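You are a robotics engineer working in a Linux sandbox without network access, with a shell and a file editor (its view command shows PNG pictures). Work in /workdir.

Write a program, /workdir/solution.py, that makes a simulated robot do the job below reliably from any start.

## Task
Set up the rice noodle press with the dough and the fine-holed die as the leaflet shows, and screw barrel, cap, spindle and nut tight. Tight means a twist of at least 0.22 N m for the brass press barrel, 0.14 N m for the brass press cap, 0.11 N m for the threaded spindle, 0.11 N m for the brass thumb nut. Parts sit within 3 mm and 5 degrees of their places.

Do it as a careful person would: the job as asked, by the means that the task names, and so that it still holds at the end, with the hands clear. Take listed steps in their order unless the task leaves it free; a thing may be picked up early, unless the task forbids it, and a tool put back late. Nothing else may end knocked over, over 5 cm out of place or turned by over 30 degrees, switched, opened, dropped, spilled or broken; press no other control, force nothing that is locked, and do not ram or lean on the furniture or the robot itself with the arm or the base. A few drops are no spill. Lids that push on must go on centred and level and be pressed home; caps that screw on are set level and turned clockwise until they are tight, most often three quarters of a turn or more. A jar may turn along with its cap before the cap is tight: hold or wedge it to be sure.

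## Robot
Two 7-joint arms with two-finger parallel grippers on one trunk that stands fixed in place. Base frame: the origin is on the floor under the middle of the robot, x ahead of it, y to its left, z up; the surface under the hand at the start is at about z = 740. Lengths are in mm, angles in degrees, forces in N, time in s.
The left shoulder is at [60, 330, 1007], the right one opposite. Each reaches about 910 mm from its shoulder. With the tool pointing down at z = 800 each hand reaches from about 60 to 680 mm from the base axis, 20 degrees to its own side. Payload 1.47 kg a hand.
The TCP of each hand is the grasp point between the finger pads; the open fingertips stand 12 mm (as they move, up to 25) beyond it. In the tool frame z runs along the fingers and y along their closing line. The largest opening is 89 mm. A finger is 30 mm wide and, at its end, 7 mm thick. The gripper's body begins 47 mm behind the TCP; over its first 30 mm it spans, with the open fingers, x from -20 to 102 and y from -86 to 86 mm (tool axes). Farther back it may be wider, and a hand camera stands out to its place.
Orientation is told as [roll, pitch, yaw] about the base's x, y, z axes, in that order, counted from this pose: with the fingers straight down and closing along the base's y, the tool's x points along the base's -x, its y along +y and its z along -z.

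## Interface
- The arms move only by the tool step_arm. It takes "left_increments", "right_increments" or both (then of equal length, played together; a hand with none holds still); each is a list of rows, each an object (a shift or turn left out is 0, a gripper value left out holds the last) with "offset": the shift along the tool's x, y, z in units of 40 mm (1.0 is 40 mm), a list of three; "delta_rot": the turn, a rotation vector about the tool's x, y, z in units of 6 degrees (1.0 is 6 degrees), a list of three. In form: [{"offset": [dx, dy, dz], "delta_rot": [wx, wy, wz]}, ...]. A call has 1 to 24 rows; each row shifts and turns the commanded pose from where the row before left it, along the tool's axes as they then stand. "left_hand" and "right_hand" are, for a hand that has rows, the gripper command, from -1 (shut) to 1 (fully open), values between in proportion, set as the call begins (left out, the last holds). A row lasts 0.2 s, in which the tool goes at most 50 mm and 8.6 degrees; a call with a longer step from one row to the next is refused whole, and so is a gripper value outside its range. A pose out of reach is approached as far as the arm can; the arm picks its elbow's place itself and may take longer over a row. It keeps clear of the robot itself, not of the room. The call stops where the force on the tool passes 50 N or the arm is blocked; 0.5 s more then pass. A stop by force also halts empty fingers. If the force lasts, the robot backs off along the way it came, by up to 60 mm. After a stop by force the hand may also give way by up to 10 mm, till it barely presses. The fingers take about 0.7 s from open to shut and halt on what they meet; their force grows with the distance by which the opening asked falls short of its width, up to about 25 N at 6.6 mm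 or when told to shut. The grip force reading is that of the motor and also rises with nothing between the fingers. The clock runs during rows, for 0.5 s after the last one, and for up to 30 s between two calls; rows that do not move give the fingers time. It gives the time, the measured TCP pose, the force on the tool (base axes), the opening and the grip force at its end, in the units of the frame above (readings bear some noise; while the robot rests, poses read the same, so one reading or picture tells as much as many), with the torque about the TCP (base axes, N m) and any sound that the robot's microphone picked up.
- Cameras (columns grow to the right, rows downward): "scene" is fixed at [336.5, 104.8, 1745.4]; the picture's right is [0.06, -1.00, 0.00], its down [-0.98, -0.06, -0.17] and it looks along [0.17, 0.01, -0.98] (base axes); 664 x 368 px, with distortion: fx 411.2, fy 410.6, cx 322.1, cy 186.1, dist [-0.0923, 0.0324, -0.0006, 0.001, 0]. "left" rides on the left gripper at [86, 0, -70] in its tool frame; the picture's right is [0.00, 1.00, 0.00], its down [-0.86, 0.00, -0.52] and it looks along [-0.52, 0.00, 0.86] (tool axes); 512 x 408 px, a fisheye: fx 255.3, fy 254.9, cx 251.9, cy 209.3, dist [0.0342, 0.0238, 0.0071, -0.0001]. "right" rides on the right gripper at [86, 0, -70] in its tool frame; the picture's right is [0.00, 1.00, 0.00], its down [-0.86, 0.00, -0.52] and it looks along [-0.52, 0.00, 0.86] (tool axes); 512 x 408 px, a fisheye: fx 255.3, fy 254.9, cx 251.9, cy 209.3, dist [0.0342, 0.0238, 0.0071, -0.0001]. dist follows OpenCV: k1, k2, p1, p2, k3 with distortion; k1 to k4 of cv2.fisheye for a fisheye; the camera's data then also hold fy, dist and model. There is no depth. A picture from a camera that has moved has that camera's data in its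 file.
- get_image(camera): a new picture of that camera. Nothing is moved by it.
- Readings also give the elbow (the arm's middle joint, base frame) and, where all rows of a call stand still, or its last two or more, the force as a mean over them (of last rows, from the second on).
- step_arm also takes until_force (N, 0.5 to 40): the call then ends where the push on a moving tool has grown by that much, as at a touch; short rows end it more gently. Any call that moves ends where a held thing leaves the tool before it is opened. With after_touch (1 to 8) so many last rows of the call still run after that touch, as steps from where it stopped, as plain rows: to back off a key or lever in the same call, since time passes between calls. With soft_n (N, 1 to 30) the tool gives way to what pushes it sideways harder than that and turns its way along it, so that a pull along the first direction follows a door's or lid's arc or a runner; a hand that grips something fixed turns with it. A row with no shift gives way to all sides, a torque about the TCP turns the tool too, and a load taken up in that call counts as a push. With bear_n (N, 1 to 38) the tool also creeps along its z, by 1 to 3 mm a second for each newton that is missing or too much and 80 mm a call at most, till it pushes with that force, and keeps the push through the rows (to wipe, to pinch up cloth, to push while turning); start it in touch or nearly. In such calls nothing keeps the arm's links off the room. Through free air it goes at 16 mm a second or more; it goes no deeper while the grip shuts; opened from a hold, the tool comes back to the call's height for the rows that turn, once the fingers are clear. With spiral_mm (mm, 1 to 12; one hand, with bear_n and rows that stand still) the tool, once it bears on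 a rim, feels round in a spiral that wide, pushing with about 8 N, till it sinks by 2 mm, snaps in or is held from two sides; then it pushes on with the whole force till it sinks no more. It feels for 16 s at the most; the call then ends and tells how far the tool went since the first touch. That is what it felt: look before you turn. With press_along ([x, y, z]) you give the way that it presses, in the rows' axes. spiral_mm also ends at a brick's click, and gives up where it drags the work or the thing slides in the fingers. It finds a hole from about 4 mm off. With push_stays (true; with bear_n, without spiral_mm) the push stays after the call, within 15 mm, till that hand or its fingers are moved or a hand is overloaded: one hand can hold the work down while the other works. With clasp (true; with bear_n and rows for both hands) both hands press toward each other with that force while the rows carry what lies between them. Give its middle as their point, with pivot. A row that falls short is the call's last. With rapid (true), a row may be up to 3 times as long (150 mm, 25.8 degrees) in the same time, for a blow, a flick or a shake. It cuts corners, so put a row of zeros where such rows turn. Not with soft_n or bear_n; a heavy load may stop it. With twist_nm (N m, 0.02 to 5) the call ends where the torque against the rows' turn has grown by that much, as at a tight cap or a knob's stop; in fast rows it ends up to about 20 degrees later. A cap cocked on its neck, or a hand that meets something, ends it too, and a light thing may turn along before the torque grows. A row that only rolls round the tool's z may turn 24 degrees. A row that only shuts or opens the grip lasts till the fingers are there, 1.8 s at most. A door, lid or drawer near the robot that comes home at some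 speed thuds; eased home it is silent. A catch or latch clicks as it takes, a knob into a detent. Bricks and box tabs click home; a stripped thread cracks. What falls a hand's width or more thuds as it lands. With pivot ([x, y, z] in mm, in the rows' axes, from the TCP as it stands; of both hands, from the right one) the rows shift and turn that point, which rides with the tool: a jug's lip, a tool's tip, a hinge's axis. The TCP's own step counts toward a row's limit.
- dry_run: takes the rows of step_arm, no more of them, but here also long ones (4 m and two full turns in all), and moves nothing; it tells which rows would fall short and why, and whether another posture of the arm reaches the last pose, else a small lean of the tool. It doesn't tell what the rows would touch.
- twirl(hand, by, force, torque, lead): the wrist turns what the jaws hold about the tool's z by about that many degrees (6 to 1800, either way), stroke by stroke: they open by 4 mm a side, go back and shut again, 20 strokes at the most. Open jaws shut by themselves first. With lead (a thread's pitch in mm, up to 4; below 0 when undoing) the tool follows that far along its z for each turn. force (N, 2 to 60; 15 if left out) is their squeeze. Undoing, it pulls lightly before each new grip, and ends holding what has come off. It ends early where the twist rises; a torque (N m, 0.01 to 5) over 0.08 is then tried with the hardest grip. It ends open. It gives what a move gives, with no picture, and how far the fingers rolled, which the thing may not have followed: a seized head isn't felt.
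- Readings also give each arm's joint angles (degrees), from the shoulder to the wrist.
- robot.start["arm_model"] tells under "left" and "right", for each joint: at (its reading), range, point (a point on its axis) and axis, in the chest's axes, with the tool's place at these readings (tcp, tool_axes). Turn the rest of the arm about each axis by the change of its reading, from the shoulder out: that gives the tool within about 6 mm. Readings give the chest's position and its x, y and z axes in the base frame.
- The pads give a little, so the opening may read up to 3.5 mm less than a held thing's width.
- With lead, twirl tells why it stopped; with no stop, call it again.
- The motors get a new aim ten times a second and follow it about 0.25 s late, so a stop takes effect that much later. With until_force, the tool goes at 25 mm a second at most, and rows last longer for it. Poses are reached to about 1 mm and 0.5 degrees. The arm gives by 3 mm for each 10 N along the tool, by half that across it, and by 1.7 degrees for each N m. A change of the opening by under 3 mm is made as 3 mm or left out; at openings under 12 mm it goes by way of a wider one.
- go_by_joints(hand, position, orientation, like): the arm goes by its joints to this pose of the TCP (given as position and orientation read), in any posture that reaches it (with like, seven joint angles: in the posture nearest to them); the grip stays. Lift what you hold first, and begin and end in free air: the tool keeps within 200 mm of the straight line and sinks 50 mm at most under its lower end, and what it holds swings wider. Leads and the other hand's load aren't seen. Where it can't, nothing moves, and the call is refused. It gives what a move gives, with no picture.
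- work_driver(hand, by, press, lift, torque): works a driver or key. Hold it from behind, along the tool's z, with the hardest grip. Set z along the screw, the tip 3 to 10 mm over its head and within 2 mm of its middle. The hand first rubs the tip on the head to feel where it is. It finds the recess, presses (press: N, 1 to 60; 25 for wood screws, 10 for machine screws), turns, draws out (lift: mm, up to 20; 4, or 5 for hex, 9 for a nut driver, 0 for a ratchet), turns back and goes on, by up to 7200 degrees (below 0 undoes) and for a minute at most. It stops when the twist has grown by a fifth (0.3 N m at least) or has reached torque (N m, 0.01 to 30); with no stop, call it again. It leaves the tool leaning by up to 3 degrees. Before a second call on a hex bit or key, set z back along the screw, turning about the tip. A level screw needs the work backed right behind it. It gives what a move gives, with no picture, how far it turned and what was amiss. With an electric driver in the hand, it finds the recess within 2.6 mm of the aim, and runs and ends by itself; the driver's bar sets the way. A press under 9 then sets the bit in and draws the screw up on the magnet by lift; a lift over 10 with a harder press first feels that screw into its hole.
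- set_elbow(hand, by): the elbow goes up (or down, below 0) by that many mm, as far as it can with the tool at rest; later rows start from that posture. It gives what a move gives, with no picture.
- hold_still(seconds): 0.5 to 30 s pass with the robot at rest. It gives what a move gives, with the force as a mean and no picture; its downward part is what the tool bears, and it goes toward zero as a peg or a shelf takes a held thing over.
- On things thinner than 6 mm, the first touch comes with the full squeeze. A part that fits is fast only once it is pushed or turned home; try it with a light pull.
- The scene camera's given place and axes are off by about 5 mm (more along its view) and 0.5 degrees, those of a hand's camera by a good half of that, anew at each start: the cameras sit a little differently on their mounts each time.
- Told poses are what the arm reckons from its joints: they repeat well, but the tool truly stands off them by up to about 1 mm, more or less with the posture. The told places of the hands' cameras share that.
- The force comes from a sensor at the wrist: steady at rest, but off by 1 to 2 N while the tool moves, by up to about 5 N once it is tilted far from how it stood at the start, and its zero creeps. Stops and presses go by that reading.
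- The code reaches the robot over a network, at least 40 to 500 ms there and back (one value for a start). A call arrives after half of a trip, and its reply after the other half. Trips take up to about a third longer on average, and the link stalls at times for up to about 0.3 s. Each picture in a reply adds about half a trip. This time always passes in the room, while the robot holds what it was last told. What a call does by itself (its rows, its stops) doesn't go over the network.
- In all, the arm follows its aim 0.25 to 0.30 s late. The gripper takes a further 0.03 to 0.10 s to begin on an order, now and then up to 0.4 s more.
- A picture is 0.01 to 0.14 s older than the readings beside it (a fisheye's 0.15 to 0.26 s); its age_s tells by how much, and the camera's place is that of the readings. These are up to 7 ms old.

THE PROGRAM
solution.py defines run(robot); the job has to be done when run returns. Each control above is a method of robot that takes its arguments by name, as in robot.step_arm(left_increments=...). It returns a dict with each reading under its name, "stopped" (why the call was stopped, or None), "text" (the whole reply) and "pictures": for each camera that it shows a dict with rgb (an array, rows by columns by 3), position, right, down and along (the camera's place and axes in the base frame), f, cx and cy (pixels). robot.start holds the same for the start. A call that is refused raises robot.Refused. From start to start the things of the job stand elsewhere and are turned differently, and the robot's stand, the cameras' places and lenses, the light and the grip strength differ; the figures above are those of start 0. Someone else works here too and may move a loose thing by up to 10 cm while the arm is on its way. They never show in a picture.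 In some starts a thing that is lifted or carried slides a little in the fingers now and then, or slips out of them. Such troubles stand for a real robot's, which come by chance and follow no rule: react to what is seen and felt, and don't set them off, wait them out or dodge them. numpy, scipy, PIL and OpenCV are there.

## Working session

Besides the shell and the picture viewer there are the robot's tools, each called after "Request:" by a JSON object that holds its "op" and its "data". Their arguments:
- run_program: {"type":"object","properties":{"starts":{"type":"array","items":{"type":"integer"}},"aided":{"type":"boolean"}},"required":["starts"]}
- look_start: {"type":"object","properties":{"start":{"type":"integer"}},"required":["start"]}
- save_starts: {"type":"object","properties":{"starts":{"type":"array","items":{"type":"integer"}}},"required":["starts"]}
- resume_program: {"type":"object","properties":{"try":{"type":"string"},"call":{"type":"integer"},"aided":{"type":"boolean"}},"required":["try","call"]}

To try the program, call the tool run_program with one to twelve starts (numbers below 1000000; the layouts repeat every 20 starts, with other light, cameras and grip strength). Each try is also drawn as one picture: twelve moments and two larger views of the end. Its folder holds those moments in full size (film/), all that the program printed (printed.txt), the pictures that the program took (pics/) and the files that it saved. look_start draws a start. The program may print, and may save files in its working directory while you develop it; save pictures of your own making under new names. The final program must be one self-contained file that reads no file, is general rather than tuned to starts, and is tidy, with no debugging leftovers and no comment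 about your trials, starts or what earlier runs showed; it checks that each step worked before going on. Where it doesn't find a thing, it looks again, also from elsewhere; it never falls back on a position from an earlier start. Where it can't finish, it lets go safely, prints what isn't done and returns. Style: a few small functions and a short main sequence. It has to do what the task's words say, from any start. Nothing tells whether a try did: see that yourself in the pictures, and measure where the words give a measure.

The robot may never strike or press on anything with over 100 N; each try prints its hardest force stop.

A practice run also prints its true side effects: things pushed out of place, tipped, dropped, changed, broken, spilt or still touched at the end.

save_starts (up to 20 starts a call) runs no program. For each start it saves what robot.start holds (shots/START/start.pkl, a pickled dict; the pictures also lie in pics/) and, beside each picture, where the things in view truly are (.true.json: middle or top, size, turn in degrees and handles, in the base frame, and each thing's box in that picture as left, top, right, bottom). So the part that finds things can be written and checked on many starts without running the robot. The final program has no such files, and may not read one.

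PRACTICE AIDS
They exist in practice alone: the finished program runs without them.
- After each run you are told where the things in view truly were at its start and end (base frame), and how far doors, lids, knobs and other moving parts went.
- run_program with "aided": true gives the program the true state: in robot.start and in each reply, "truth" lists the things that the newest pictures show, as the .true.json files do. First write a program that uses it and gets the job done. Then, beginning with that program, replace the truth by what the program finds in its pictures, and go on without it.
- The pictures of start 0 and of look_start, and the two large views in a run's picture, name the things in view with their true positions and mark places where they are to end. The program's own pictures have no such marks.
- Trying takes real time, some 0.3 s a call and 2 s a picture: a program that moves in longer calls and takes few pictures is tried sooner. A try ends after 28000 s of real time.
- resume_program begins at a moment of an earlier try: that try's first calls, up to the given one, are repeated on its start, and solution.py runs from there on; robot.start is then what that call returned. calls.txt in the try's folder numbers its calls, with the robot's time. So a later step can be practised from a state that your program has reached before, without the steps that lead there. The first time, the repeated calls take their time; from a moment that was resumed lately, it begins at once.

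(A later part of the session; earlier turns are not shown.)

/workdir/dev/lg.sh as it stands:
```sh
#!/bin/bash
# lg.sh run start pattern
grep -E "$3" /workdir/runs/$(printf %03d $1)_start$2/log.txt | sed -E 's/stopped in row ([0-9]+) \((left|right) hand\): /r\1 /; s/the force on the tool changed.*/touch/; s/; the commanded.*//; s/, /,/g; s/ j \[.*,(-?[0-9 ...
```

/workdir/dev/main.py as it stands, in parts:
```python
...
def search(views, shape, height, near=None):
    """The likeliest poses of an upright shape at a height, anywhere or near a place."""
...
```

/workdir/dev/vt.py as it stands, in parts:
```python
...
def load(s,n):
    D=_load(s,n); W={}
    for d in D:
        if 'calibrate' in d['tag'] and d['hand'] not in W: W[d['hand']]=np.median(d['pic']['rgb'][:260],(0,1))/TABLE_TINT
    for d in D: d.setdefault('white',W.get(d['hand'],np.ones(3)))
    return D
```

```bash
cd /workdir; dev/lg.sh 24 49 'barrel' 230 | awk '$1>=150 && $1<=300' | grep -E 'LOOK|set_in|screw>roll|TROUBLE' | cut -c1-230 | head -70
```

```text
152 LOOK 35 barrel:pick>pick_toppled ring [552.4 28.9] 76.0 known [552. 28.6 0. ] TRUE [552.0,224.0,766.0] bottom -8.0 tilt 90 yaw -80.0 rel [-6.8 0.4 10.8]
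163 LOOK 36 barrel:pick>hand_over ring [552.4 28.9] 76.0 known [552. 28.6 0. ] TRUE [380.0,-12.0,935.0] bottom 139.0 tilt 141 yaw -162.0 rel [ 0. 0.1 27.8]
165 LOOK 37 barrel:pick>hand_over ring [552.4 28.9] 76.0 known [552. 28.6 0. ] TRUE [380.0,-12.0,935.0] bottom 139.0 tilt 141 yaw -162.0 rel [-6.3 0.1 10.8]
185 LOOK 38 barrel:pick>pick_upright>hover ring [552.4 28.9] 76.0 known [552. 28.6 0. ] TRUE [569.0,152.0,785.0] bottom 0.0 tilt 180 yaw 122.0 rel [-0.9 -0.2 81.9]
189 LOOK 39 barrel:pick>pick_upright ring [552.4 28.9] 76.0 known [552. 28.6 0. ] TRUE [569.0,152.0,785.0] bottom 0.0 tilt 180 yaw 122.0 rel [ 0.4 -0.8 27. ]
196 LOOK 40 barrel:bring_to_press>line_up>line_up>look ring [552.4 28.9] 76.0 known [552. 28.6 0. ] TRUE [552.0,31.0,904.0] bottom 119.0 tilt 180 yaw -75.0 rel [ 1.8 0.2 27.2]
200 322.6 barrel:bring_to_press>set_in>lower>move l [552.3,28.1,895.0] [-0.3,-0.2,-84.2] F [-0.1,-0.5,-1.8] T [0.01,-0.11,-0.02] w 52.0 23.5 j7 135 !! r8 touch
201 326.1 barrel:screw>roll l [552.8,28.3,894.9] [0.0,0.1,-9.9] F [0.5,-0.7,-0.3] T [0.03,-0.04,-0.02] w 51.5 24.0 j7 -132
203 330.1 barrel:screw>roll l [552.1,28.9,893.8] [-0.1,-0.2,-87.8] F [0.2,0.5,0.3] T [-0.06,0.0,-0.02] w 59.5 0.0 j7 130
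207 337.0 barrel:screw>roll l [552.7,28.2,899.4] [-0.1,0.2,-7.9] F [-0.1,0.3,2.2] T [-0.07,-0.09,0.01] w 51.5 23.2 j7 -133
209 341.1 barrel:screw>roll l [552.7,28.4,898.5] [0.1,-0.1,-85.0] F [0.1,-0.1,0.2] T [0.0,-0.02,-0.02] w 60.0 0.1 j7 130
214 349.0 barrel:screw>roll l [552.4,28.8,897.1] [-0.1,-0.1,-5.8] F [-0.8,0.8,2.5] T [-0.04,-0.05,-0.03] w 52.0 23.9 j7 -134
216 352.9 barrel:screw>roll l [552.3,28.3,895.8] [0.0,0.0,-82.1] F [-0.1,0.0,0.3] T [-0.01,-0.03,-0.02] w 59.5 0.0 j7 132
221 359.6 barrel:screw>roll l [552.9,28.7,896.6] [0.0,0.1,114.6] F [-2.5,2.0,6.0] T [-0.05,0.15,0.07] w 52.0 23.9 j7 -24
223 363.1 barrel:screw>roll l [552.4,28.7,894.5] [-0.1,0.0,-70.9] F [0.3,0.7,0.3] T [-0.1,0.01,-0.01] w 59.5 0.0 j7 141
226 370.9 barrel:screw>roll l [552.8,28.6,895.6] [0.0,0.3,145.9] F [0.3,0.0,0.3] T [-0.05,-0.07,-0.03] w 51.5 23.8 j7 6
227 376.3 barrel:screw>roll l [552.1,28.4,895.5] [-0.1,-0.2,3.7] F [-0.5,0.2,0.3] T [0.01,-0.07,0.01] w 51.2 23.9 j7 -127
228 377.1 barrel:screw>roll l [552.2,28.8,895.5] [-0.1,-0.2,-2.4] F [-0.5,0.4,0.7] T [0.02,-0.09,0.0] w 51.2 23.7 j7 -132
230 381.1 barrel:screw>roll l [552.7,29.0,896.1] [0.0,-0.2,-79.7] F [-0.1,0.0,0.3] T [0.0,-0.04,-0.01] w 60.0 0.0 j7 133
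234 389.8 barrel:screw>roll l [552.3,28.7,895.8] [0.0,0.2,138.2] F [0.6,0.4,0.2] T [0.0,-0.06,0.0] w 51.5 24.2 j7 -2
235 395.2 barrel:screw>roll l [552.3,28.4,895.7] [-0.1,0.0,-3.2] F [1.0,-0.6,0.5] T [0.0,-0.03,-0.01] w 51.5 23.8 j7 -133
237 399.2 barrel:screw>roll l [551.8,28.1,895.6] [0.1,0.2,-79.5] F [-0.2,-0.1,0.3] T [0.02,-0.05,-0.01] w 59.5 0.1 j7 133
240 407.1 barrel:screw>roll l [552.3,28.9,895.3] [0.0,0.0,138.9] F [0.1,-0.2,0.2] T [0.16,-0.16,-0.03] w 52.0 24.5 j7 -1
241 412.5 barrel:screw>roll l [552.5,29.1,895.0] [-0.1,0.0,-2.2] F [-0.7,0.0,0.5] T [0.05,-0.09,0.02] w 52.0 24.3 j7 -132
243 416.5 barrel:screw>roll l [552.8,28.9,894.8] [0.0,-0.3,-79.9] F [0.1,0.2,0.3] T [-0.03,-0.01,0.0] w 59.5 0.2 j7 132
246 424.4 barrel:screw>roll l [552.1,28.5,895.1] [-0.2,-0.2,138.9] F [-1.0,0.2,0.6] T [-0.01,-0.04,-0.02] w 51.5 23.8 j7 -1
247 429.8 barrel:screw>roll l [551.7,28.3,895.0] [0.0,0.2,-2.6] F [1.1,-0.6,0.3] T [-0.05,-0.04,0.01] w 51.5 23.7 j7 -133
249 433.9 barrel:screw>roll l [552.5,28.6,896.0] [-0.2,0.1,-79.3] F [-0.2,-0.3,0.1] T [0.03,-0.07,0.0] w 60.0 0.0 j7 133
253 442.8 barrel:screw>roll l [552.0,28.2,895.3] [0.2,0.2,138.9] F [0.4,-0.4,0.3] T [-0.04,-0.01,0.0] w 51.5 24.0 j7 -1
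254 448.2 barrel:screw>roll l [552.0,28.5,895.2] [-0.1,-0.2,-2.5] F [-0.7,-0.6,0.8] T [0.04,-0.07,-0.02] w 51.5 24.2 j7 -133
256 452.2 barrel:screw>roll l [552.2,28.9,895.7] [0.2,-0.1,-79.9] F [-0.1,0.0,0.7] T [-0.01,-0.04,0.0] w 60.5 0.2 j7 132
260 461.1 barrel:screw>roll l [552.6,28.3,895.3] [-0.2,0.0,136.0] F [0.3,-0.3,0.2] T [0.06,-0.1,-0.02] w 52.0 23.6 j7 -4
261 466.7 barrel:screw>roll l [552.5,28.9,895.3] [0.1,-0.1,-1.8] F [-0.6,0.7,0.3] T [0.01,-0.02,0.02] w 52.0 23.7 j7 -132
263 470.7 barrel:screw>roll l [552.3,28.0,895.8] [0.1,0.2,-79.5] F [0.0,-0.2,0.6] T [0.02,-0.04,0.0] w 59.5 0.1 j7 133
266 478.4 barrel:screw>roll l [552.5,29.4,895.4] [0.1,-0.3,139.5] F [-1.5,0.8,2.3] T [0.09,-0.07,0.01] w 51.5 23.4 j7 -1
267 483.8 barrel:screw>roll l [552.3,29.1,895.3] [-0.1,0.2,-1.7] F [-0.5,0.2,0.5] T [0.01,-0.02,0.02] w 51.5 23.4 j7 -132
269 488.0 barrel:screw>roll l [552.6,28.9,895.3] [-0.1,-0.2,-79.4] F [-0.1,-0.1,0.3] T [0.01,-0.04,0.0] w 60.5 0.0 j7 132
293 LOOK 45 barrel:pick>find_part>fresh_views>look_round ring [552.4 28.9] 76.0 known [552. 28.5 0. ] TRUE [552.0,29.0,868.0] bottom 83.0 tilt 180 yaw -176.0 rel [ 86.3 -97.9 118.8]
296 LOOK 46 barrel:pick>find_part>fresh_views>look_round ring [552.4 28.9] 76.0 known [552. 28.5 0. ] TRUE [552.0,29.0,868.0] bottom 83.0 tilt 180 yaw -176.0 rel [-136.5 -103.6 122.1]
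300 LOOK 47 barrel:pick>find_part>fresh_views>look_round ring [552.4 28.9] 76.0 known [552. 28.5 0. ] TRUE [552.0,29.0,868.0] bottom 83.0 tilt 180 yaw -176.0 rel [ 1.4 185.5 120.1]
```

```bash
cd /workdir; dev/lg.sh 24 49 'LOOK.*barrel' 200 | awk '{print $1,$4,$5,$6,$7,$8,$9,$10,$11,$12}' | awk '$1>270' | cut -c1-170 | awk 'NR%3==0' | head -50; cat shots/0/pics/*scene.true.json | head -c 3000
```

```text
300 barrel:pick>find_part>fresh_views>look_round ring [552.4 28.9] 76.0 known [552. 28.5 0.
310 barrel:pick>find_part>spot_fallen>look_closely ring [552.4 28.9] 76.0 known [552. 28.5 0.
323 barrel:pick>find_part>spot_fallen>look_closely ring [552.4 28.9] 76.0 known [552. 28.5 0.
339 barrel:pick>find_part>spot_fallen>look_closely ring [552.4 28.9] 76.0 known [552. 28.5 0.
355 barrel:pick>find_part>spot_fallen>look_closely ring [552.4 28.9] 76.0 known [552. 28.5 0.
367 barrel:pick>find_part>fresh_views>look_round ring [552.4 28.9] 76.0 known [552. 28.5 0.
379 barrel:pick>find_part>spot_fallen>look_closely ring [552.4 28.9] 76.0 known [552. 28.5 0.
388 barrel:pick>pick_upright>hover ring [552.4 28.9] 76.0 known [552. 28.5 0.
493 barrel:pick>find_part>fresh_views>look_round ring [552.4 28.9] 76.0 known [552. 28.6 0.
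504 barrel:pick>find_part>spot_fallen>look_closely ring [552.4 28.9] 76.0 known [552. 28.6 0.
515 barrel:pick>find_part>spot_fallen>look_closely ring [552.4 28.9] 76.0 known [552. 28.6 0.
531 barrel:pick>find_part>spot_fallen>look_closely ring [552.4 28.9] 76.0 known [552. 28.6 0.
547 barrel:pick>find_part>spot_fallen>look_closely ring [552.4 28.9] 76.0 known [552. 28.6 0.
562 barrel:pick>find_part>fresh_views>look_round ring [552.4 28.9] 76.0 known [552. 28.6 0.
572 barrel:pick>find_part>fresh_views>look_round ring [552.4 28.9] 76.0 known [552. 28.6 0.
588 barrel:pick>find_part>spot_fallen>look_closely ring [552.4 28.9] 76.0 known [552. 28.6 0.
599 barrel:pick>find_part>spot_fallen>look_closely ring [552.4 28.9] 76.0 known [552. 28.6 0.
613 barrel:bring_to_press>line_up>line_up>look ring [552.4 28.9] 76.0 known [552. 28.6 0.
719 barrel:pick>find_part>fresh_views>look_round ring [552.4 28.9] 76.0 known [552.2 28.7 0.
730 barrel:pick>find_part>spot_fallen>look_closely ring [552.4 28.9] 76.0 known [552.2 28.7 0.
739 barrel:pick>pick_upright>hover ring [552.4 28.9] 76.0 known [552.2 28.7 0.
{"time_s": 0.0, "things": [{"name": "three-legged press stand", "centre": [625.0, 89.0, 787.0], "size": [150.0, 159.0, 94.0], "yaw": -87.0, "tilt": 0, "foot_top_z": [740.0, 834.0], "box": [305, 109, 364, 170]}, {"name": "fine-holed die", "centre": [380.0, 205.0, 763.0], "size": [51.0, 51.0, 3.0], "yaw": 85.0, "tilt": 0, "foot_top_z": [762.0, 765.0], "box": [270, 225, 292, 246]}, {"name": "rice dough roll", "centre": [480.0, 137.0, 771.0], "size": [41.0, 41.0, 55.0], "yaw": 93.0, "tilt": 0, "foot_top_z": [744.0, 799.0], "box": [302, 186, 319, 205]}, {"name": "steel piston", "centre": [672.0, -47.0, 755.0], "size": [44.0, 44.0, 30.0], "yaw": -137.0, "tilt": 0, "foot_top_z": [740.0, 770.0],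 "box": [379, 118, 397, 137]}, {"name": "press crank", "centre": [490.0, 27.0, 765.0], "size": [93.0, 24.0, 50.0], "yaw": -97.0, "tilt": 0, "foot_top_z": [740.0, 790.0], "box": [337, 187, 376, 202]}, {"name": "brass press barrel", "centre": [625.0, 240.0, 785.0], "size": [52.0, 52.0, 90.0], "yaw": 24.0, "tilt": 0, "foot_top_z": [740.0, 830.0], "box": [259, 118, 286, 150]}, {"name": "brass press cap", "centre": [562.0, -47.0, 757.0], "size": [60.0, 60.0, 34.0], "yaw": -11.0, "tilt": 0, "foot_top_z": [740.0, 774.0], "box": [374, 156, 399, 181]}, {"name": "threaded spindle", "centre": [366.0, 44.0, 796.0], "size": [24.0, 24.0, 97.0], "yaw": 85.0, "tilt": 0, "foot_top_z": [748.0, 845.0], "box": [343, 239, 354, 251]}, {"name": "brass thumb nut", "centre": [449.0, -106.0, 747.0], "size": [25.0, 25.0, 15.0], "yaw": 103.0, "tilt": 0, "foot_top_z": [740.0, 755.0], "box": [403, 210, 414, 220]}, {"name": "tiffin spoon", "centre": [392.0, 368.0, 811.0], "size": [5.0, 28.0, 130.0], "yaw": -90.0, "tilt": 2, "foot_top_z": [746.0, 876.0]}, {"name": "tiffin fork", "centre": [456.0, 368.0, 811.0], "size": [3.0, 22.0, 130.0], "yaw": -90.0, "tilt": 2, "foot_top_z": [746.0, 876.0]}, {"name": "star die", "centre": [387.0, 287.0, 763.0], "size": [51.0, 51.0, 3.0], "yaw": 85.0, "tilt": 0, "foot_top_z": [762.0, 765.0], "box": [237, 228, 258, 242]}, {"name": "wide-holed die", "centre": [373.0, 123.0, 763.0], "size": [51.0, 51.0, 3.0], "yaw": 85.0, "tilt": 0, "foot_top_z": [762.0, 765.0], "box": [304, 230, 325, 251]}, {"name": "wooden die board", "centre": [377.0, 169.0, 758.0], "size": [300.0, 60.0, 36.0], "yaw": -95.0, "tilt": 0, "foot_top_z": [740.0, 776.0], "box": [233, 223, 358, 259]}, {"name": "wooden cutlery block", "centre": [424.0, 370.0, 758.0], "size": [50.0, 110.0, 36.0], "yaw": -90.0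, "tilt": 0, "foot_top_z": [740.0, 776.0]}, {"name": "small steel saucer", "centre": [480.0, 137.0, 745.0], "size": [86.0, 82.0, 10.0], "yaw": 93.0, "tilt": 0, "foot_top_z": [740.0, 750.0], "box": [294, 180, 329, 215]}]}
```

```bash
cd /workdir; cat runs/024_start55/printed.txt | cut -c1-400; dev/lg.sh 24 55 '.' 260 | tail -22; grep -h go_by_joints runs/02*/calls.txt | wc -l
```

```text
TROUBLE 71 121.5 die:bring_to_press>line_up DROPPED
TROUBLE 296 552.7 piston:bring_to_press>line_up DROPPED
Not fitted: piston, cap, spindle, crank, nut (it found no way there; nothing moved).
calls 366 time 705.9 cpu 28
345 657.5 piston:pick>find_part>spot_fallen>look_closely>travel>move r [710.7,-193.3,959.5] [0.3,0.2,-149.2] F [0.4,-0.1,0.2] T [0.03,0.06,0.0] w 88.7 0.0 j7 1
346 662.6 piston:pick>find_part>spot_fallen>look_closely>travel>move r [711.2,-194.4,860.5] [0.0,-0.5,-149.9] F [0.0,-0.1,-0.3] T [0.02,0.01,0.01] w 88.7 0.1 j7 5
347 663.7 piston:pick>find_part>spot_fallen>look_closely>look r [711.2,-194.1,861.0] [0.0,-0.5,-149.8] F [0.1,-0.2,-0.5] T [0.03,0.02,0.01] w 88.7 0.0 j7 5
348 LOOK 66 piston:pick>find_part>spot_fallen>look_closely ring [601.5 -24.3] -86.0 known [601.8 -24.6 0. ] TRUE [715.0,-191.0,756.0] bottom -13.0 tilt 123 yaw 60.0 rel [ 5.8 -0.8 105. ]
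349 665.8 piston:pick>find_part>spot_fallen>look_closely>travel>move r [710.4,-194.8,958.0] [0.0,-0.3,-149.8] F [0.3,-0.4,-0.4] T [0.07,0.04,0.01] w 88.7 0.0 j7 1
350 669.8 piston:pick>find_part>spot_fallen>look_closely>travel>move r [711.9,-193.7,958.4] [-0.1,0.0,-24.8] F [0.4,-0.5,0.0] T [0.05,0.03,0.0] w 88.7 0.0 j7 -122
351 672.4 piston:pick>find_part>spot_fallen>look_closely>travel>move r [710.8,-194.2,920.5] [0.2,-0.1,-24.8] F [0.4,-0.1,-0.1] T [0.01,0.06,0.0] w 88.7 0.0 j7 -119
352 673.5 piston:pick>find_part>spot_fallen>look_closely>look r [710.8,-194.1,920.7] [0.3,-0.1,-24.8] F [0.4,-0.4,-0.3] T [0.07,0.06,0.0] w 88.7 0.1 j7 -119
353 LOOK 67 piston:pick>find_part>spot_fallen>look_closely ring [601.5 -24.3] -86.0 known [601.8 -24.6 0. ] TRUE [715.0,-191.0,756.0] bottom -13.0 tilt 123 yaw 60.0 rel [ -2.2 3.7 164.7]
354 676.8 piston:pick>pick_toppled>travel>move r [711.3,-194.7,957.5] [0.3,0.0,-24.8] F [0.3,-0.4,-0.7] T [0.05,0.03,0.0] w 88.7 0.0 j7 -121
355 678.1 piston:pick>pick_toppled>travel>move r [700.7,-183.9,958.9] [-0.5,-12.0,-25.3] F [0.2,-0.2,-0.4] T [0.03,0.02,0.01] w 54.1 0.1 j7 -111
356 684.1 piston:pick>pick_toppled>travel>move r [700.7,-183.1,834.9] [0.2,-12.0,-25.1] F [0.8,-0.3,-0.5] T [0.04,0.11,0.0] w 54.1 0.0 j7 -105
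357 685.2 piston:pick>pick_toppled>feel_down>settle>move r [700.0,-183.3,835.6] [0.2,-12.0,-25.1] F [0.5,-0.1,-0.3] T [0.01,0.06,0.0] w 54.1 0.1 j7 -105
358 689.3 piston:pick>pick_toppled>feel_down>move r [699.9,-183.3,779.2] [-0.2,-11.9,-25.5] F [0.2,-0.6,-0.1] T [0.09,0.03,0.02] w 54.1 0.0 j7 -102
359 690.4 piston:pick>pick_toppled>look r [699.9,-183.4,779.2] [-0.2,-11.9,-25.5] F [0.5,-0.5,-0.1] T [0.08,0.07,0.02] w 54.1 0.2 j7 -102
360 LOOK 68 piston:pick>pick_toppled ring [601.5 -24.3] -86.0 known [601.8 -24.6 0. ] TRUE [715.0,-191.0,756.0] bottom -13.0 tilt 123 yaw 60.0 rel [-11.8 -0.3 26.2]
361 693.0 piston:pick>pick_toppled>close_on>grip r [699.8,-183.5,779.3] [-0.2,-11.9,-25.5] F [0.5,-0.4,0.0] T [0.04,0.07,0.01] w 43.5 27.4 j7 -102
362 695.1 piston:pick>hand_over>present>travel>move r [699.7,-183.7,972.4] [-0.3,-11.8,-25.5] F [0.6,-0.5,-2.1] T [0.06,0.07,0.0] w 43.5 27.6 j7 -111
363 698.4 piston:pick>hand_over>present>travel>move r [605.5,-130.1,980.5] [-0.2,-27.9,-97.0] F [0.5,-0.3,-2.1] T [0.0,0.07,-0.02] w 43.5 27.2 j7 -33 !! right hand out of reach,approached as far as the arm can: row 11 (row 11: joint 1 at its end (1 is at the s
364 699.6 piston:pick>hand_over>present>travel>move r [605.4,-131.1,980.3] [-0.1,-27.8,-97.5] F [0.5,0.1,-1.8] T [-0.02,0.07,-0.03] w 43.5 27.6 j7 -32 !! right hand out of reach,approached as far as the arm can: row 1 (row 1: joint 1 at its end (1 is at the sh
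365 702.0 :park>move l [399.8,450.3,1089.6] [0.2,-0.1,74.8] F [-0.3,-0.6,0.1] T [0.08,-0.06,0.02] w 88.7 0.1 j7 -109
366 705.9 :park>move r [401.0,-449.0,1090.9] [0.2,-0.3,-137.1] F [1.0,-0.3,-2.3] T [0.05,0.14,0.0] w 43.5 27.3 j7 -2
5
```

```bash
cd /workdir; tail -12 runs/024_start55/log.txt | cut -c1-330; tail -12 runs/024_start55/calls.txt | cut -c1-250; for s in 40 41 42 43 44 45; do echo == $s; cut -c1-200 runs/024_start$s/printed.txt; done
```

```text
355 678.1 piston:pick>pick_toppled>travel>move r [700.7, -183.9, 958.9] [-0.5, -12.0, -25.3] F [0.2, -0.2, -0.4] T [0.03, 0.02, 0.01] w 54.1 0.1 j [152, -100, -68, -111]
356 684.1 piston:pick>pick_toppled>travel>move r [700.7, -183.1, 834.9] [0.2, -12.0, -25.1] F [0.8, -0.3, -0.5] T [0.04, 0.11, 0.0] w 54.1 0.0 j [150, -106, -76, -105]
357 685.2 piston:pick>pick_toppled>feel_down>settle>move r [700.0, -183.3, 835.6] [0.2, -12.0, -25.1] F [0.5, -0.1, -0.3] T [0.01, 0.06, 0.0] w 54.1 0.1 j [150, -106, -76, -105]
358 689.3 piston:pick>pick_toppled>feel_down>move r [699.9, -183.3, 779.2] [-0.2, -11.9, -25.5] F [0.2, -0.6, -0.1] T [0.09, 0.03, 0.02] w 54.1 0.0 j [151, -110, -80, -102]
359 690.4 piston:pick>pick_toppled>look r [699.9, -183.4, 779.2] [-0.2, -11.9, -25.5] F [0.5, -0.5, -0.1] T [0.08, 0.07, 0.02] w 54.1 0.2 j [151, -110, -80, -102]
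360 LOOK 68 piston:pick>pick_toppled ring [601.5 -24.3] -86.0 known [601.8 -24.6   0. ] TRUE [715.0, -191.0, 756.0] bottom -13.0 tilt 123 yaw 60.0 rel [-11.8  -0.3  26.2]
361 693.0 piston:pick>pick_toppled>close_on>grip r [699.8, -183.5, 779.3] [-0.2, -11.9, -25.5] F [0.5, -0.4, 0.0] T [0.04, 0.07, 0.01] w 43.5 27.4 j [151, -110, -80, -102]
362 695.1 piston:pick>hand_over>present>travel>move r [699.7, -183.7, 972.4] [-0.3, -11.8, -25.5] F [0.6, -0.5, -2.1] T [0.06, 0.07, 0.0] w 43.5 27.6 j [152, -100, -67, -111]
363 698.4 piston:pick>hand_over>present>travel>move r [605.5, -130.1, 980.5] [-0.2, -27.9, -97.0] F [0.5, -0.3, -2.1] T [0.0, 0.07, -0.02] w 43.5 27.2 j [175, -90, -84, -33] !! right hand out of reach, approached as far as the arm can: row 11 (row 11: joint 1 at its end (1 is at the shoulder); short by 4.0 mm and 3.0 degrees)
364 699.6 piston:pick>hand_over>present>travel>move r [605.4, -131.1, 980.3] [-0.1, -27.8, -97.5] F [0.5, 0.1, -1.8] T [-0.02, 0.07, -0.03] w 43.5 27.6 j [175, -90, -83, -32] !! right hand out of reach, approached as far as the arm can: row 1 (row 1: joint 1 at its end (1 is at the shoulder); short by 9.0 mm and 7.0 degrees)
365 702.0 :park>move l [399.8, 450.3, 1089.6] [0.2, -0.1, 74.8] F [-0.3, -0.6, 0.1] T [0.08, -0.06, 0.02] w 88.7 0.1 j [26, -34, -16, -109]
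366 705.9 :park>move r [401.0, -449.0, 1090.9] [0.2, -0.3, -137.1] F [1.0, -0.3, -2.3] T [0.05, 0.14, 0.0] w 43.5 27.3 j [95, -42, -58, -2]
355 678.1 s step_arm
356 684.1 s step_arm
357 685.2 s step_arm
358 689.3 s step_arm
359 690.4 s step_arm
360 690.9 s get_image
361 693.0 s step_arm
362 695.1 s step_arm
363 698.4 s step_arm
364 699.6 s step_arm
365 702.0 s step_arm
366 705.9 s step_arm
== 40
TROUBLE 91 163.8 die:bring_to_press>line_up DROPPED
TROUBLE 247 438.5 dough:bring_to_press>line_up DROPPED
TROUBLE 341 626.4 piston:bring_to_press>line_up DROPPED
TROUBLE 553 1051.4 crank:bring_to_press the crank needs another grip
TROUBLE 592 1132.3 crank:bring_to_press>set_in the crank met nothing
calls 753 time 1466.9 cpu 49
== 41
TROUBLE 100 136.1 barrel:bring_to_press>line_up DROPPED
SLID 311 514.4 cap:bring_to_press>line_up>line_up>look [0.  0.  4.8] [ 0. -0.  0.]
TROUBLE 366 599.8 spindle:bring_to_press>line_up DROPPED
TROUBLE 419 719.2 spindle:pick>hand_over>present>travel stopped in row 4 (left hand): the held thing left the tool; 
TROUBLE 499 886.0 spindle:pick>pick_toppled>feel_down the fingers find no room beside a fallen part
TROUBLE 643 1157.4 crank:bring_to_press>line_up DROPPED
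TROUBLE 717 1355.8 crank:pick>hand_over>close_on the fingers did not close on the crank
TROUBLE 795 1579.6 crank:pick>hand_over>close_on the fingers did not close on the crank
TROUBLE 873 1798.6 crank:pick>hand_over>close_on the fingers did not close on the crank
TROUBLE 949 2015.3 crank:pick>hand_over>close_on the fingers did not close on the crank
Not fitted: crank, nut (the fingers did not close on the crank).
calls 958 time 2046.4 cpu 757
== 42
TROUBLE 78 113.8 die:bring_to_press>line_up DROPPED
TROUBLE 146 233.4 die:pick>pick_upright>close_on the fingers did not close on the die
TROUBLE 226 386.6 die:pick>pick_upright>close_on the fingers did not close on the die
TROUBLE 300 529.2 die:pick>pick_upright>close_on the fingers did not close on the die
SLID 409 711.7 barrel:bring_to_press>line_up>line_up>look [0.  0.  8.4] [ 0.  0. -0.]
TROUBLE 468 805.2 dough:bring_to_press>line_up DROPPED
TROUBLE 566 979.9 piston:bring_to_press>line_up DROPPED
TROUBLE 710 1274.0 cap:bring_to_press>line_up>line_up>travel stopped in row 1 (right hand): the held thing left the tool;
TROUBLE 766 1406.8 cap:bring_to_press>line_up>line_up>travel stopped in row 6 (right hand): the held thing left the tool;
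SLID 828 1548.1 cap:bring_to_press>line_up>line_up>look [0.  0.  4.1] [0. 0. 0.]
calls 1077 time 1971.3 cpu 114
== 43
TROUBLE 72 106.9 die:bring_to_press>line_up DROPPED
TROUBLE 144 223.1 die:bring_to_press>set_in>height the die slipped out
TROUBLE 239 379.1 dough:bring_to_press>line_up DROPPED
TROUBLE 324 536.8 dough:pick>hand_over>close_on the fingers did not close on the dough
SLID 418 725.8 dough:bring_to_press>line_up>line_up>look [-0.   0.   3.8] [-0. -0. -0.]
TROUBLE 524 897.0 spindle:bring_to_press>line_up>line_up>travel stopped in row 6 (right hand): the held thing left the tool;
TROUBLE 592 1049.0 spindle:pick>pick_toppled>feel_down the fingers find no room beside a fallen part
SLID 684 1242.3 spindle:bring_to_press>line_up>line_up>look [-0.   0.   3.6] [ 0. -0.  0.]
TROUBLE 775 1408.5 nut:bring_to_press>line_up DROPPED
TROUBLE 824 1539.4 nut:pick>pick_upright>hover the nut is not where it seemed to be
TROUBLE 873 1671.7 nut:pick>pick_upright>hover the nut is not where it seemed to be
TROUBLE 922 1806.2 nut:pick>pick_upright>hover the nut is not where it seemed to be
TROUBLE 976 1958.7 nut:pick>pick_upright>hover the nut is not where it seemed to be
Not fitted: nut (the nut is not where it seemed to be).
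calls 979 time 1965.7 cpu 197
== 44
TROUBLE 74 116.4 die:bring_to_press>line_up DROPPED
TROUBLE 177 296.4 barrel:bring_to_press>line_up DROPPED
TROUBLE 245 463.5 barrel:pick>pick_toppled>feel_down the fingers find no room beside a fallen part
TROUBLE 315 629.2 barrel:pick>pick_toppled>feel_down the fingers find no room beside a fallen part
TROUBLE 385 786.2 barrel:pick>pick_toppled>feel_down the fingers find no room beside a fallen part
TROUBLE 454 942.6 barrel:pick>pick_toppled>feel_down the fingers find no room beside a fallen part
Not fitted: barrel, dough, piston, cap, spindle, crank, nut (the fingers find no room beside a fallen part).
calls 457 time 949.2 cpu 130
== 45
TROUBLE 155 240.4 dough:bring_to_press>line_up DROPPED
TROUBLE 251 417.4 piston:bring_to_press>line_up DROPPED
TROUBLE 494 973.3 piston:pick>find_part the piston is nowhere to be seen
TROUBLE 741 1551.9 piston:pick>pick_upright>hover>travel stopped in row 9 (right hand): the force on the tool changed
TROUBLE 962 1947.2 nut:bring_to_press>line_up DROPPED
TROUBLE 1046 2170.2 nut:pick>pick_upright>hover the nut is not where it seemed to be
TROUBLE 1139 2427.0 nut:bring_to_press>line_up>line_up>travel stopped in row 7 (right hand): the held thing left the tool;
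TROUBLE 1194 2570.8 nut:pick>hand_over>present>travel stopped in row 13 (right hand): the held thing left the tool
calls 1331 time 2876.6 cpu 248
```

```bash
cd /workdir; cat > tmp/j1.py <<'E'
import re,glob,sys,collections
for f in sorted(glob.glob('runs/016_*/log.txt')+glob.glob('runs/02*/log.txt')):
    J={'l':[], 'r':[]}; msgs=collections.Counter()
    for l in open(f):
        m=re.search(r' ([lr]) \[.* j \[([^\]]*)\]',l)
        if m: J[m[1]].append([int(x) for x in m[2].split(',')])
        m=re.search(r'row \d+: (joint \d at its end|[a-z ]+)',l)
        if m and 'out of reach' in l: msgs[(l.split()[2].split('>')[-3][-12:],m[1][:14])]+=1
    if J['l'] and J['r']:
        print(f[5:16],*[(h,[(min(j[k] for j in J[h]),max(j[k] for j in J[h])) for k in range(3)]) for h in J],dict(msgs))
E
python tmp/j1.py | sed 's/, /,/g' | cut -c1-260
```

```text
016_start20 ('l',[(-145,64),(-34,146),(-74,67)]) ('r',[(-24,57),(-35,55),(-18,44)]) {}
016_start21 ('l',[(-28,67),(-39,38),(-22,22)]) ('r',[(-34,65),(-42,43),(-27,13)]) {}
016_start22 ('l',[(-27,61),(-27,65),(-45,18)]) ('r',[(-9,81),(-47,35),(-29,25)]) {}
016_start23 ('l',[(-165,42),(-16,135),(-33,66)]) ('r',[(-45,65),(-42,69),(-43,10)]) {}
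016_start24 ('l',[(-11,67),(-45,43),(-17,16)]) ('r',[(-43,60),(-38,63),(-35,13)]) {}
016_start25 ('l',[(-133,48),(-22,152),(-71,74)]) ('r',[(-149,11),(8,150),(-46,76)]) {}
016_start26 ('l',[(-18,61),(-29,45),(-30,20)]) ('r',[(-47,54),(-33,42),(-32,11)]) {}
016_start27 ('l',[(-3,68),(-47,52),(-25,32)]) ('r',[(-130,54),(-33,126),(-24,80)]) {}
016_start28 ('l',[(-25,55),(-30,65),(-40,21)]) ('r',[(-18,79),(-48,37),(-29,19)]) {}
016_start29 ('l',[(-144,34),(-20,148),(-48,68)]) ('r',[(-154,176),(-141,139),(-72,50)]) {('gh:is_seated','joint 1 at its'): 1}
016_start30 ('l',[(-152,44),(-20,137),(-19,71)]) ('r',[(-6,79),(-60,30),(-29,45)]) {}
016_start31 ('l',[(-37,61),(-40,72),(-19,17)]) ('r',[(-54,58),(-36,75),(-50,13)]) {}
020_start10 ('l',[(-102,162),(-148,130),(-87,29)]) ('r',[(-148,176),(-143,154),(-72,64)]) {('look_closely','joint 1 at its'): 4}
020_start12 ('l',[(-109,39),(-9,127),(-20,68)]) ('r',[(-10,79),(-48,35),(-29,22)]) {}
020_start32 ('l',[(-30,52),(-21,67),(-46,24)]) ('r',[(-10,78),(-47,36),(-29,22)]) {}
020_start33 ('l',[(-126,62),(-30,141),(-9,74)]) ('r',[(-2,90),(-65,29),(-32,16)]) {}
020_start34 ('l',[(-30,45),(-23,50),(-36,16)]) ('r',[(-34,59),(-38,33),(-24,16)]) {}
020_start35 ('l',[(-48,61),(-31,52),(-36,81)]) ('r',[(-36,176),(-92,42),(-77,74)]) {('gh:is_seated','joint 1 at its'): 1}
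020_start36 ('l',[(-101,61),(-23,131),(-66,7)]) ('r',[(-14,148),(-110,68),(-35,13)]) {}
020_start37 ('l',[(-140,48),(-22,157),(-83,69)]) ('r',[(-36,58),(-37,61),(-42,45)]) {}
020_start38 ('l',[(-2,84),(-58,25),(-26,36)]) ('r',[(-122,46),(-28,131),(-32,89)]) {}
020_start39 ('l',[(-21,47),(-26,55),(-41,20)]) ('r',[(-4,82),(-48,34),(-29,33)]) {}
020_start4/ ('l',[(-8,83),(-47,39),(-29,24)]) ('r',[(-52,56),(-34,71),(-43,14)]) {}
020_start6/ ('l',[(0,71),(-59,38),(-21,45)]) ('r',[(-8,82),(-48,30),(-29,30)]) {}
024_start40 ('l',[(-141,54),(-22,155),(-97,65)]) ('r',[(-28,64),(-41,29),(-21,59)]) {}
024_start41 ('l',[(-157,79),(-46,175),(-51,84)]) ('r',[(-137,80),(-48,155),(-68,96)]) {}
024_start42 ('l',[(-136,44),(-17,153),(-56,66)]) ('r',[(-36,95),(-56,44),(-51,85)]) {}
024_start43 ('l',[(-148,36),(-15,155),(-39,95)]) ('r',[(-148,58),(-36,156),(-56,85)]) {}
024_start44 ('l',[(-104,71),(-48,131),(-67,39)]) ('r',[(-126,60),(-39,131),(-50,28)]) {}
024_start45 ('l',[(-156,48),(-14,152),(-90,70)]) ('r',[(-131,170),(-147,154),(-69,92)]) {('look_closely','the arm would '): 8}
024_start46 ('l',[(-127,62),(-32,137),(-50,106)]) ('r',[(-146,54),(-33,137),(-42,103)]) {}
024_start47 ('l',[(-107,175),(-155,97),(-77,73)]) ('r',[(-148,82),(-48,162),(-51,52)]) {}
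024_start48 ('l',[(-130,43),(-16,152),(-58,73)]) ('r',[(-109,59),(-37,130),(-58,80)]) {}
024_start49 ('l',[(-112,78),(-66,130),(-60,74)]) ('r',[(-134,59),(-38,139),(-80,82)]) {}
024_start51 ('l',[(-148,54),(-41,152),(-40,91)]) ('r',[(-144,149),(-112,150),(-47,75)]) {}
024_start55 ('l',[(-10,66),(-56,19),(-18,42)]) ('r',[(-10,175),(-122,26),(-84,28)]) {('present','joint 1 at its'): 2}
```

```bash
cd /workdir; python - <<'E'
import pickle
s=pickle.load(open('shots/0/start.pkl','rb'))
for h in ('left','right'):
    for k,v in s['arm_model'][h].items(): print(h,k,v)
for k in (0,1,2,3,15):
    s=pickle.load(open(f'shots/{k}/start.pkl','rb')); print(k,s['left_joint angles'],s['right_joint angles'],s['left_elbow'],s['right_elbow'])
E
awk '/ r \[/{print}' runs/024_start55/log.txt | sed -E 's/ F .* j / j /' | awk 'NR%9==0' | cut -c1-170
```

```text
left at [83.86, -41.08, -45.82, 118.54, -28.24, 92.33, -135.19]
left range [[-175.0, 175.0], [-116.0, 118.0], [-175.0, 175.0], [-3.0, 181.0], [-175.0, 175.0], [-95.0, 178.0], [-175.0, 175.0]]
left point [[60.0, 330.0, 0.0], [60.0, 330.0, 0.0], [39.4, 521.4, 220.8], [79.8, 498.1, 244.9], [346.4, 285.0, 327.6], [346.4, 285.0, 327.6], [400.6, 231.5, 230.7]]
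left axis [[0.0, 0.0, -1.0], [0.9943, 0.1069, 0.0], [0.0703, -0.6534, -0.7537], [0.6352, 0.6119, -0.4713], [-0.7093, 0.7037, -0.0422], [0.7043, 0.7099, 0.0017], [-0.0023, -0.0001, 1.0]]
left slides [False, False, False, False, False, False, False]
left tcp [400.9, 231.5, 80.9]
left tool_axes [[-1.0, -0.0007, -0.0023], [-0.0007, 1.0, 0.0001], [0.0023, 0.0001, -1.0]]
right at [47.33, -15.25, -9.2, 106.74, -2.42, 88.15, -141.47]
right range [[-175.0, 175.0], [-116.0, 118.0], [-175.0, 175.0], [-3.0, 181.0], [-175.0, 175.0], [-95.0, 178.0], [-175.0, 175.0]]
right point [[60.0, -330.0, 0.0], [60.0, -330.0, 0.0], [7.8, -386.6, 282.7], [47.8, -355.6, 296.3], [319.5, -143.5, 363.7], [319.5, -143.5, 363.7], [379.2, -96.0, 266.9]]
right axis [[0.0, 0.0, 1.0], [-0.7352, 0.6778, 0.0], [-0.1782, -0.1933, 0.9648], [-0.6213, 0.7825, 0.042], [0.782, 0.6225, -0.0294], [-0.6228, 0.7824, -0.0002], [0.0024, 0.0016, -1.0]]
right slides [False, False, False, False, False, False, False]
right tcp [379.6, -95.7, 117.1]
right tool_axes [[-1.0, 0.0002, -0.0024], [0.0002, 1.0, 0.0016], [0.0024, 0.0016, -1.0]]
0 [83.9, -41.1, -45.8, 118.5, -28.2, 92.3, -135.2] [47.3, -15.2, -9.2, 106.7, -2.4, 88.2, -141.5] [80.1, 497.9, 1252.0] [48.2, -356.2, 1303.0]
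1 [73.3, -15.6, -47.6, 117.1, -12.0, 74.0, -149.8] [79.5, -32.8, -48.4, 127.0, -24.7, 77.3, -138.4] [84.1, 384.2, 1299.1] [75.0, -464.9, 1272.2]
2 [52.1, -30.6, -17.2, 119.3, -8.7, 90.1, -142.8] [60.0, -21.1, -20.8, 110.1, -7.4, 89.8, -139.4] [7.0, 422.9, 1285.1] [46.1, -391.0, 1298.1]
3 [35.4, -25.5, -15.1, 118.1, -6.4, 86.6, -157.9] [85.8, -22.0, -50.6, 113.3, -17.0, 81.3, -140.0] [2.0, 388.0, 1293.0] [95.1, -412.1, 1291.2]
15 [61.1, -23.9, -22.4, 118.1, -8.9, 84.2, -138.6] [83.2, -26.7, -48.0, 114.8, -19.7, 84.1, -139.5] [42.0, 405.1, 1295.0] [87.1, -434.0, 1284.9]
42 70.6 :survey>calibrate>move r [601.0, -25.2, 930.1] [-0.1, -0.1, -157.8] j [42, -17, 10, 2]
55 89.8 :survey>look_round>travel>move r [429.3, -150.9, 989.9] [-0.2, 0.1, -3.2] j [18, 8, 2, -152]
67 114.9 die:pick>pick_upright>close_on>grip r [381.4, -20.0, 783.5] [-0.4, 0.0, -119.8] j [20, 23, -10, -9]
84 148.9 :find_press>fresh_views>look_round>look r [430.5, -150.3, 989.9] [0.2, -0.2, -2.8] j [16, 9, 2, -153]
96 167.8 die:is_seated>look r [542.9, 12.4, 925.2] [-0.2, -0.1, 148.2] j [51, -20, 10, 61]
163 322.0 die:pick>pick_upright>hover>travel>move r [379.6, -21.5, 802.3] [-0.1, 0.0, -120.1] j [75, -31, 12, -24]
174 336.1 die:bring_to_press>line_up>line_up>travel>move r [381.3, -23.1, 925.7] [-0.1, 0.0, -120.1] j [75, -31, -1, -15]
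184 350.7 die:bring_to_press>line_up>line_up>settle r [601.6, -25.4, 860.1] [0.3, 0.0, -137.3] j [55, -34, 24, -27]
284 535.8 piston:pick>pick_upright>hover>travel>move r [684.4, -177.4, 810.0] [0.0, -0.1, -15.0] j [155, -116, -57, -124]
295 550.8 piston:bring_to_press>line_up>move r [685.7, -176.6, 958.5] [0.4, -34.4, -14.9] j [142, -110, -74, -103] !! heard: thud
314 585.3 piston:is_seated>look r [601.9, -24.5, 958.1] [0.4, 0.1, 3.2] j [169, -112, -44, -131]
333 623.3 piston:pick>find_part>fresh_views>look_round>travel>move r [602.5, -150.4, 990.5] [0.2, 0.0, 20.6] j [146, -78, -69, -146]
345 657.5 piston:pick>find_part>spot_fallen>look_closely>travel>move r [710.7, -193.3, 959.5] [0.3, 0.2, -149.2] j [163, -110, -54, 1]
356 684.1 piston:pick>pick_toppled>travel>move r [700.7, -183.1, 834.9] [0.2, -12.0, -25.1] j [150, -106, -76, -105]
```

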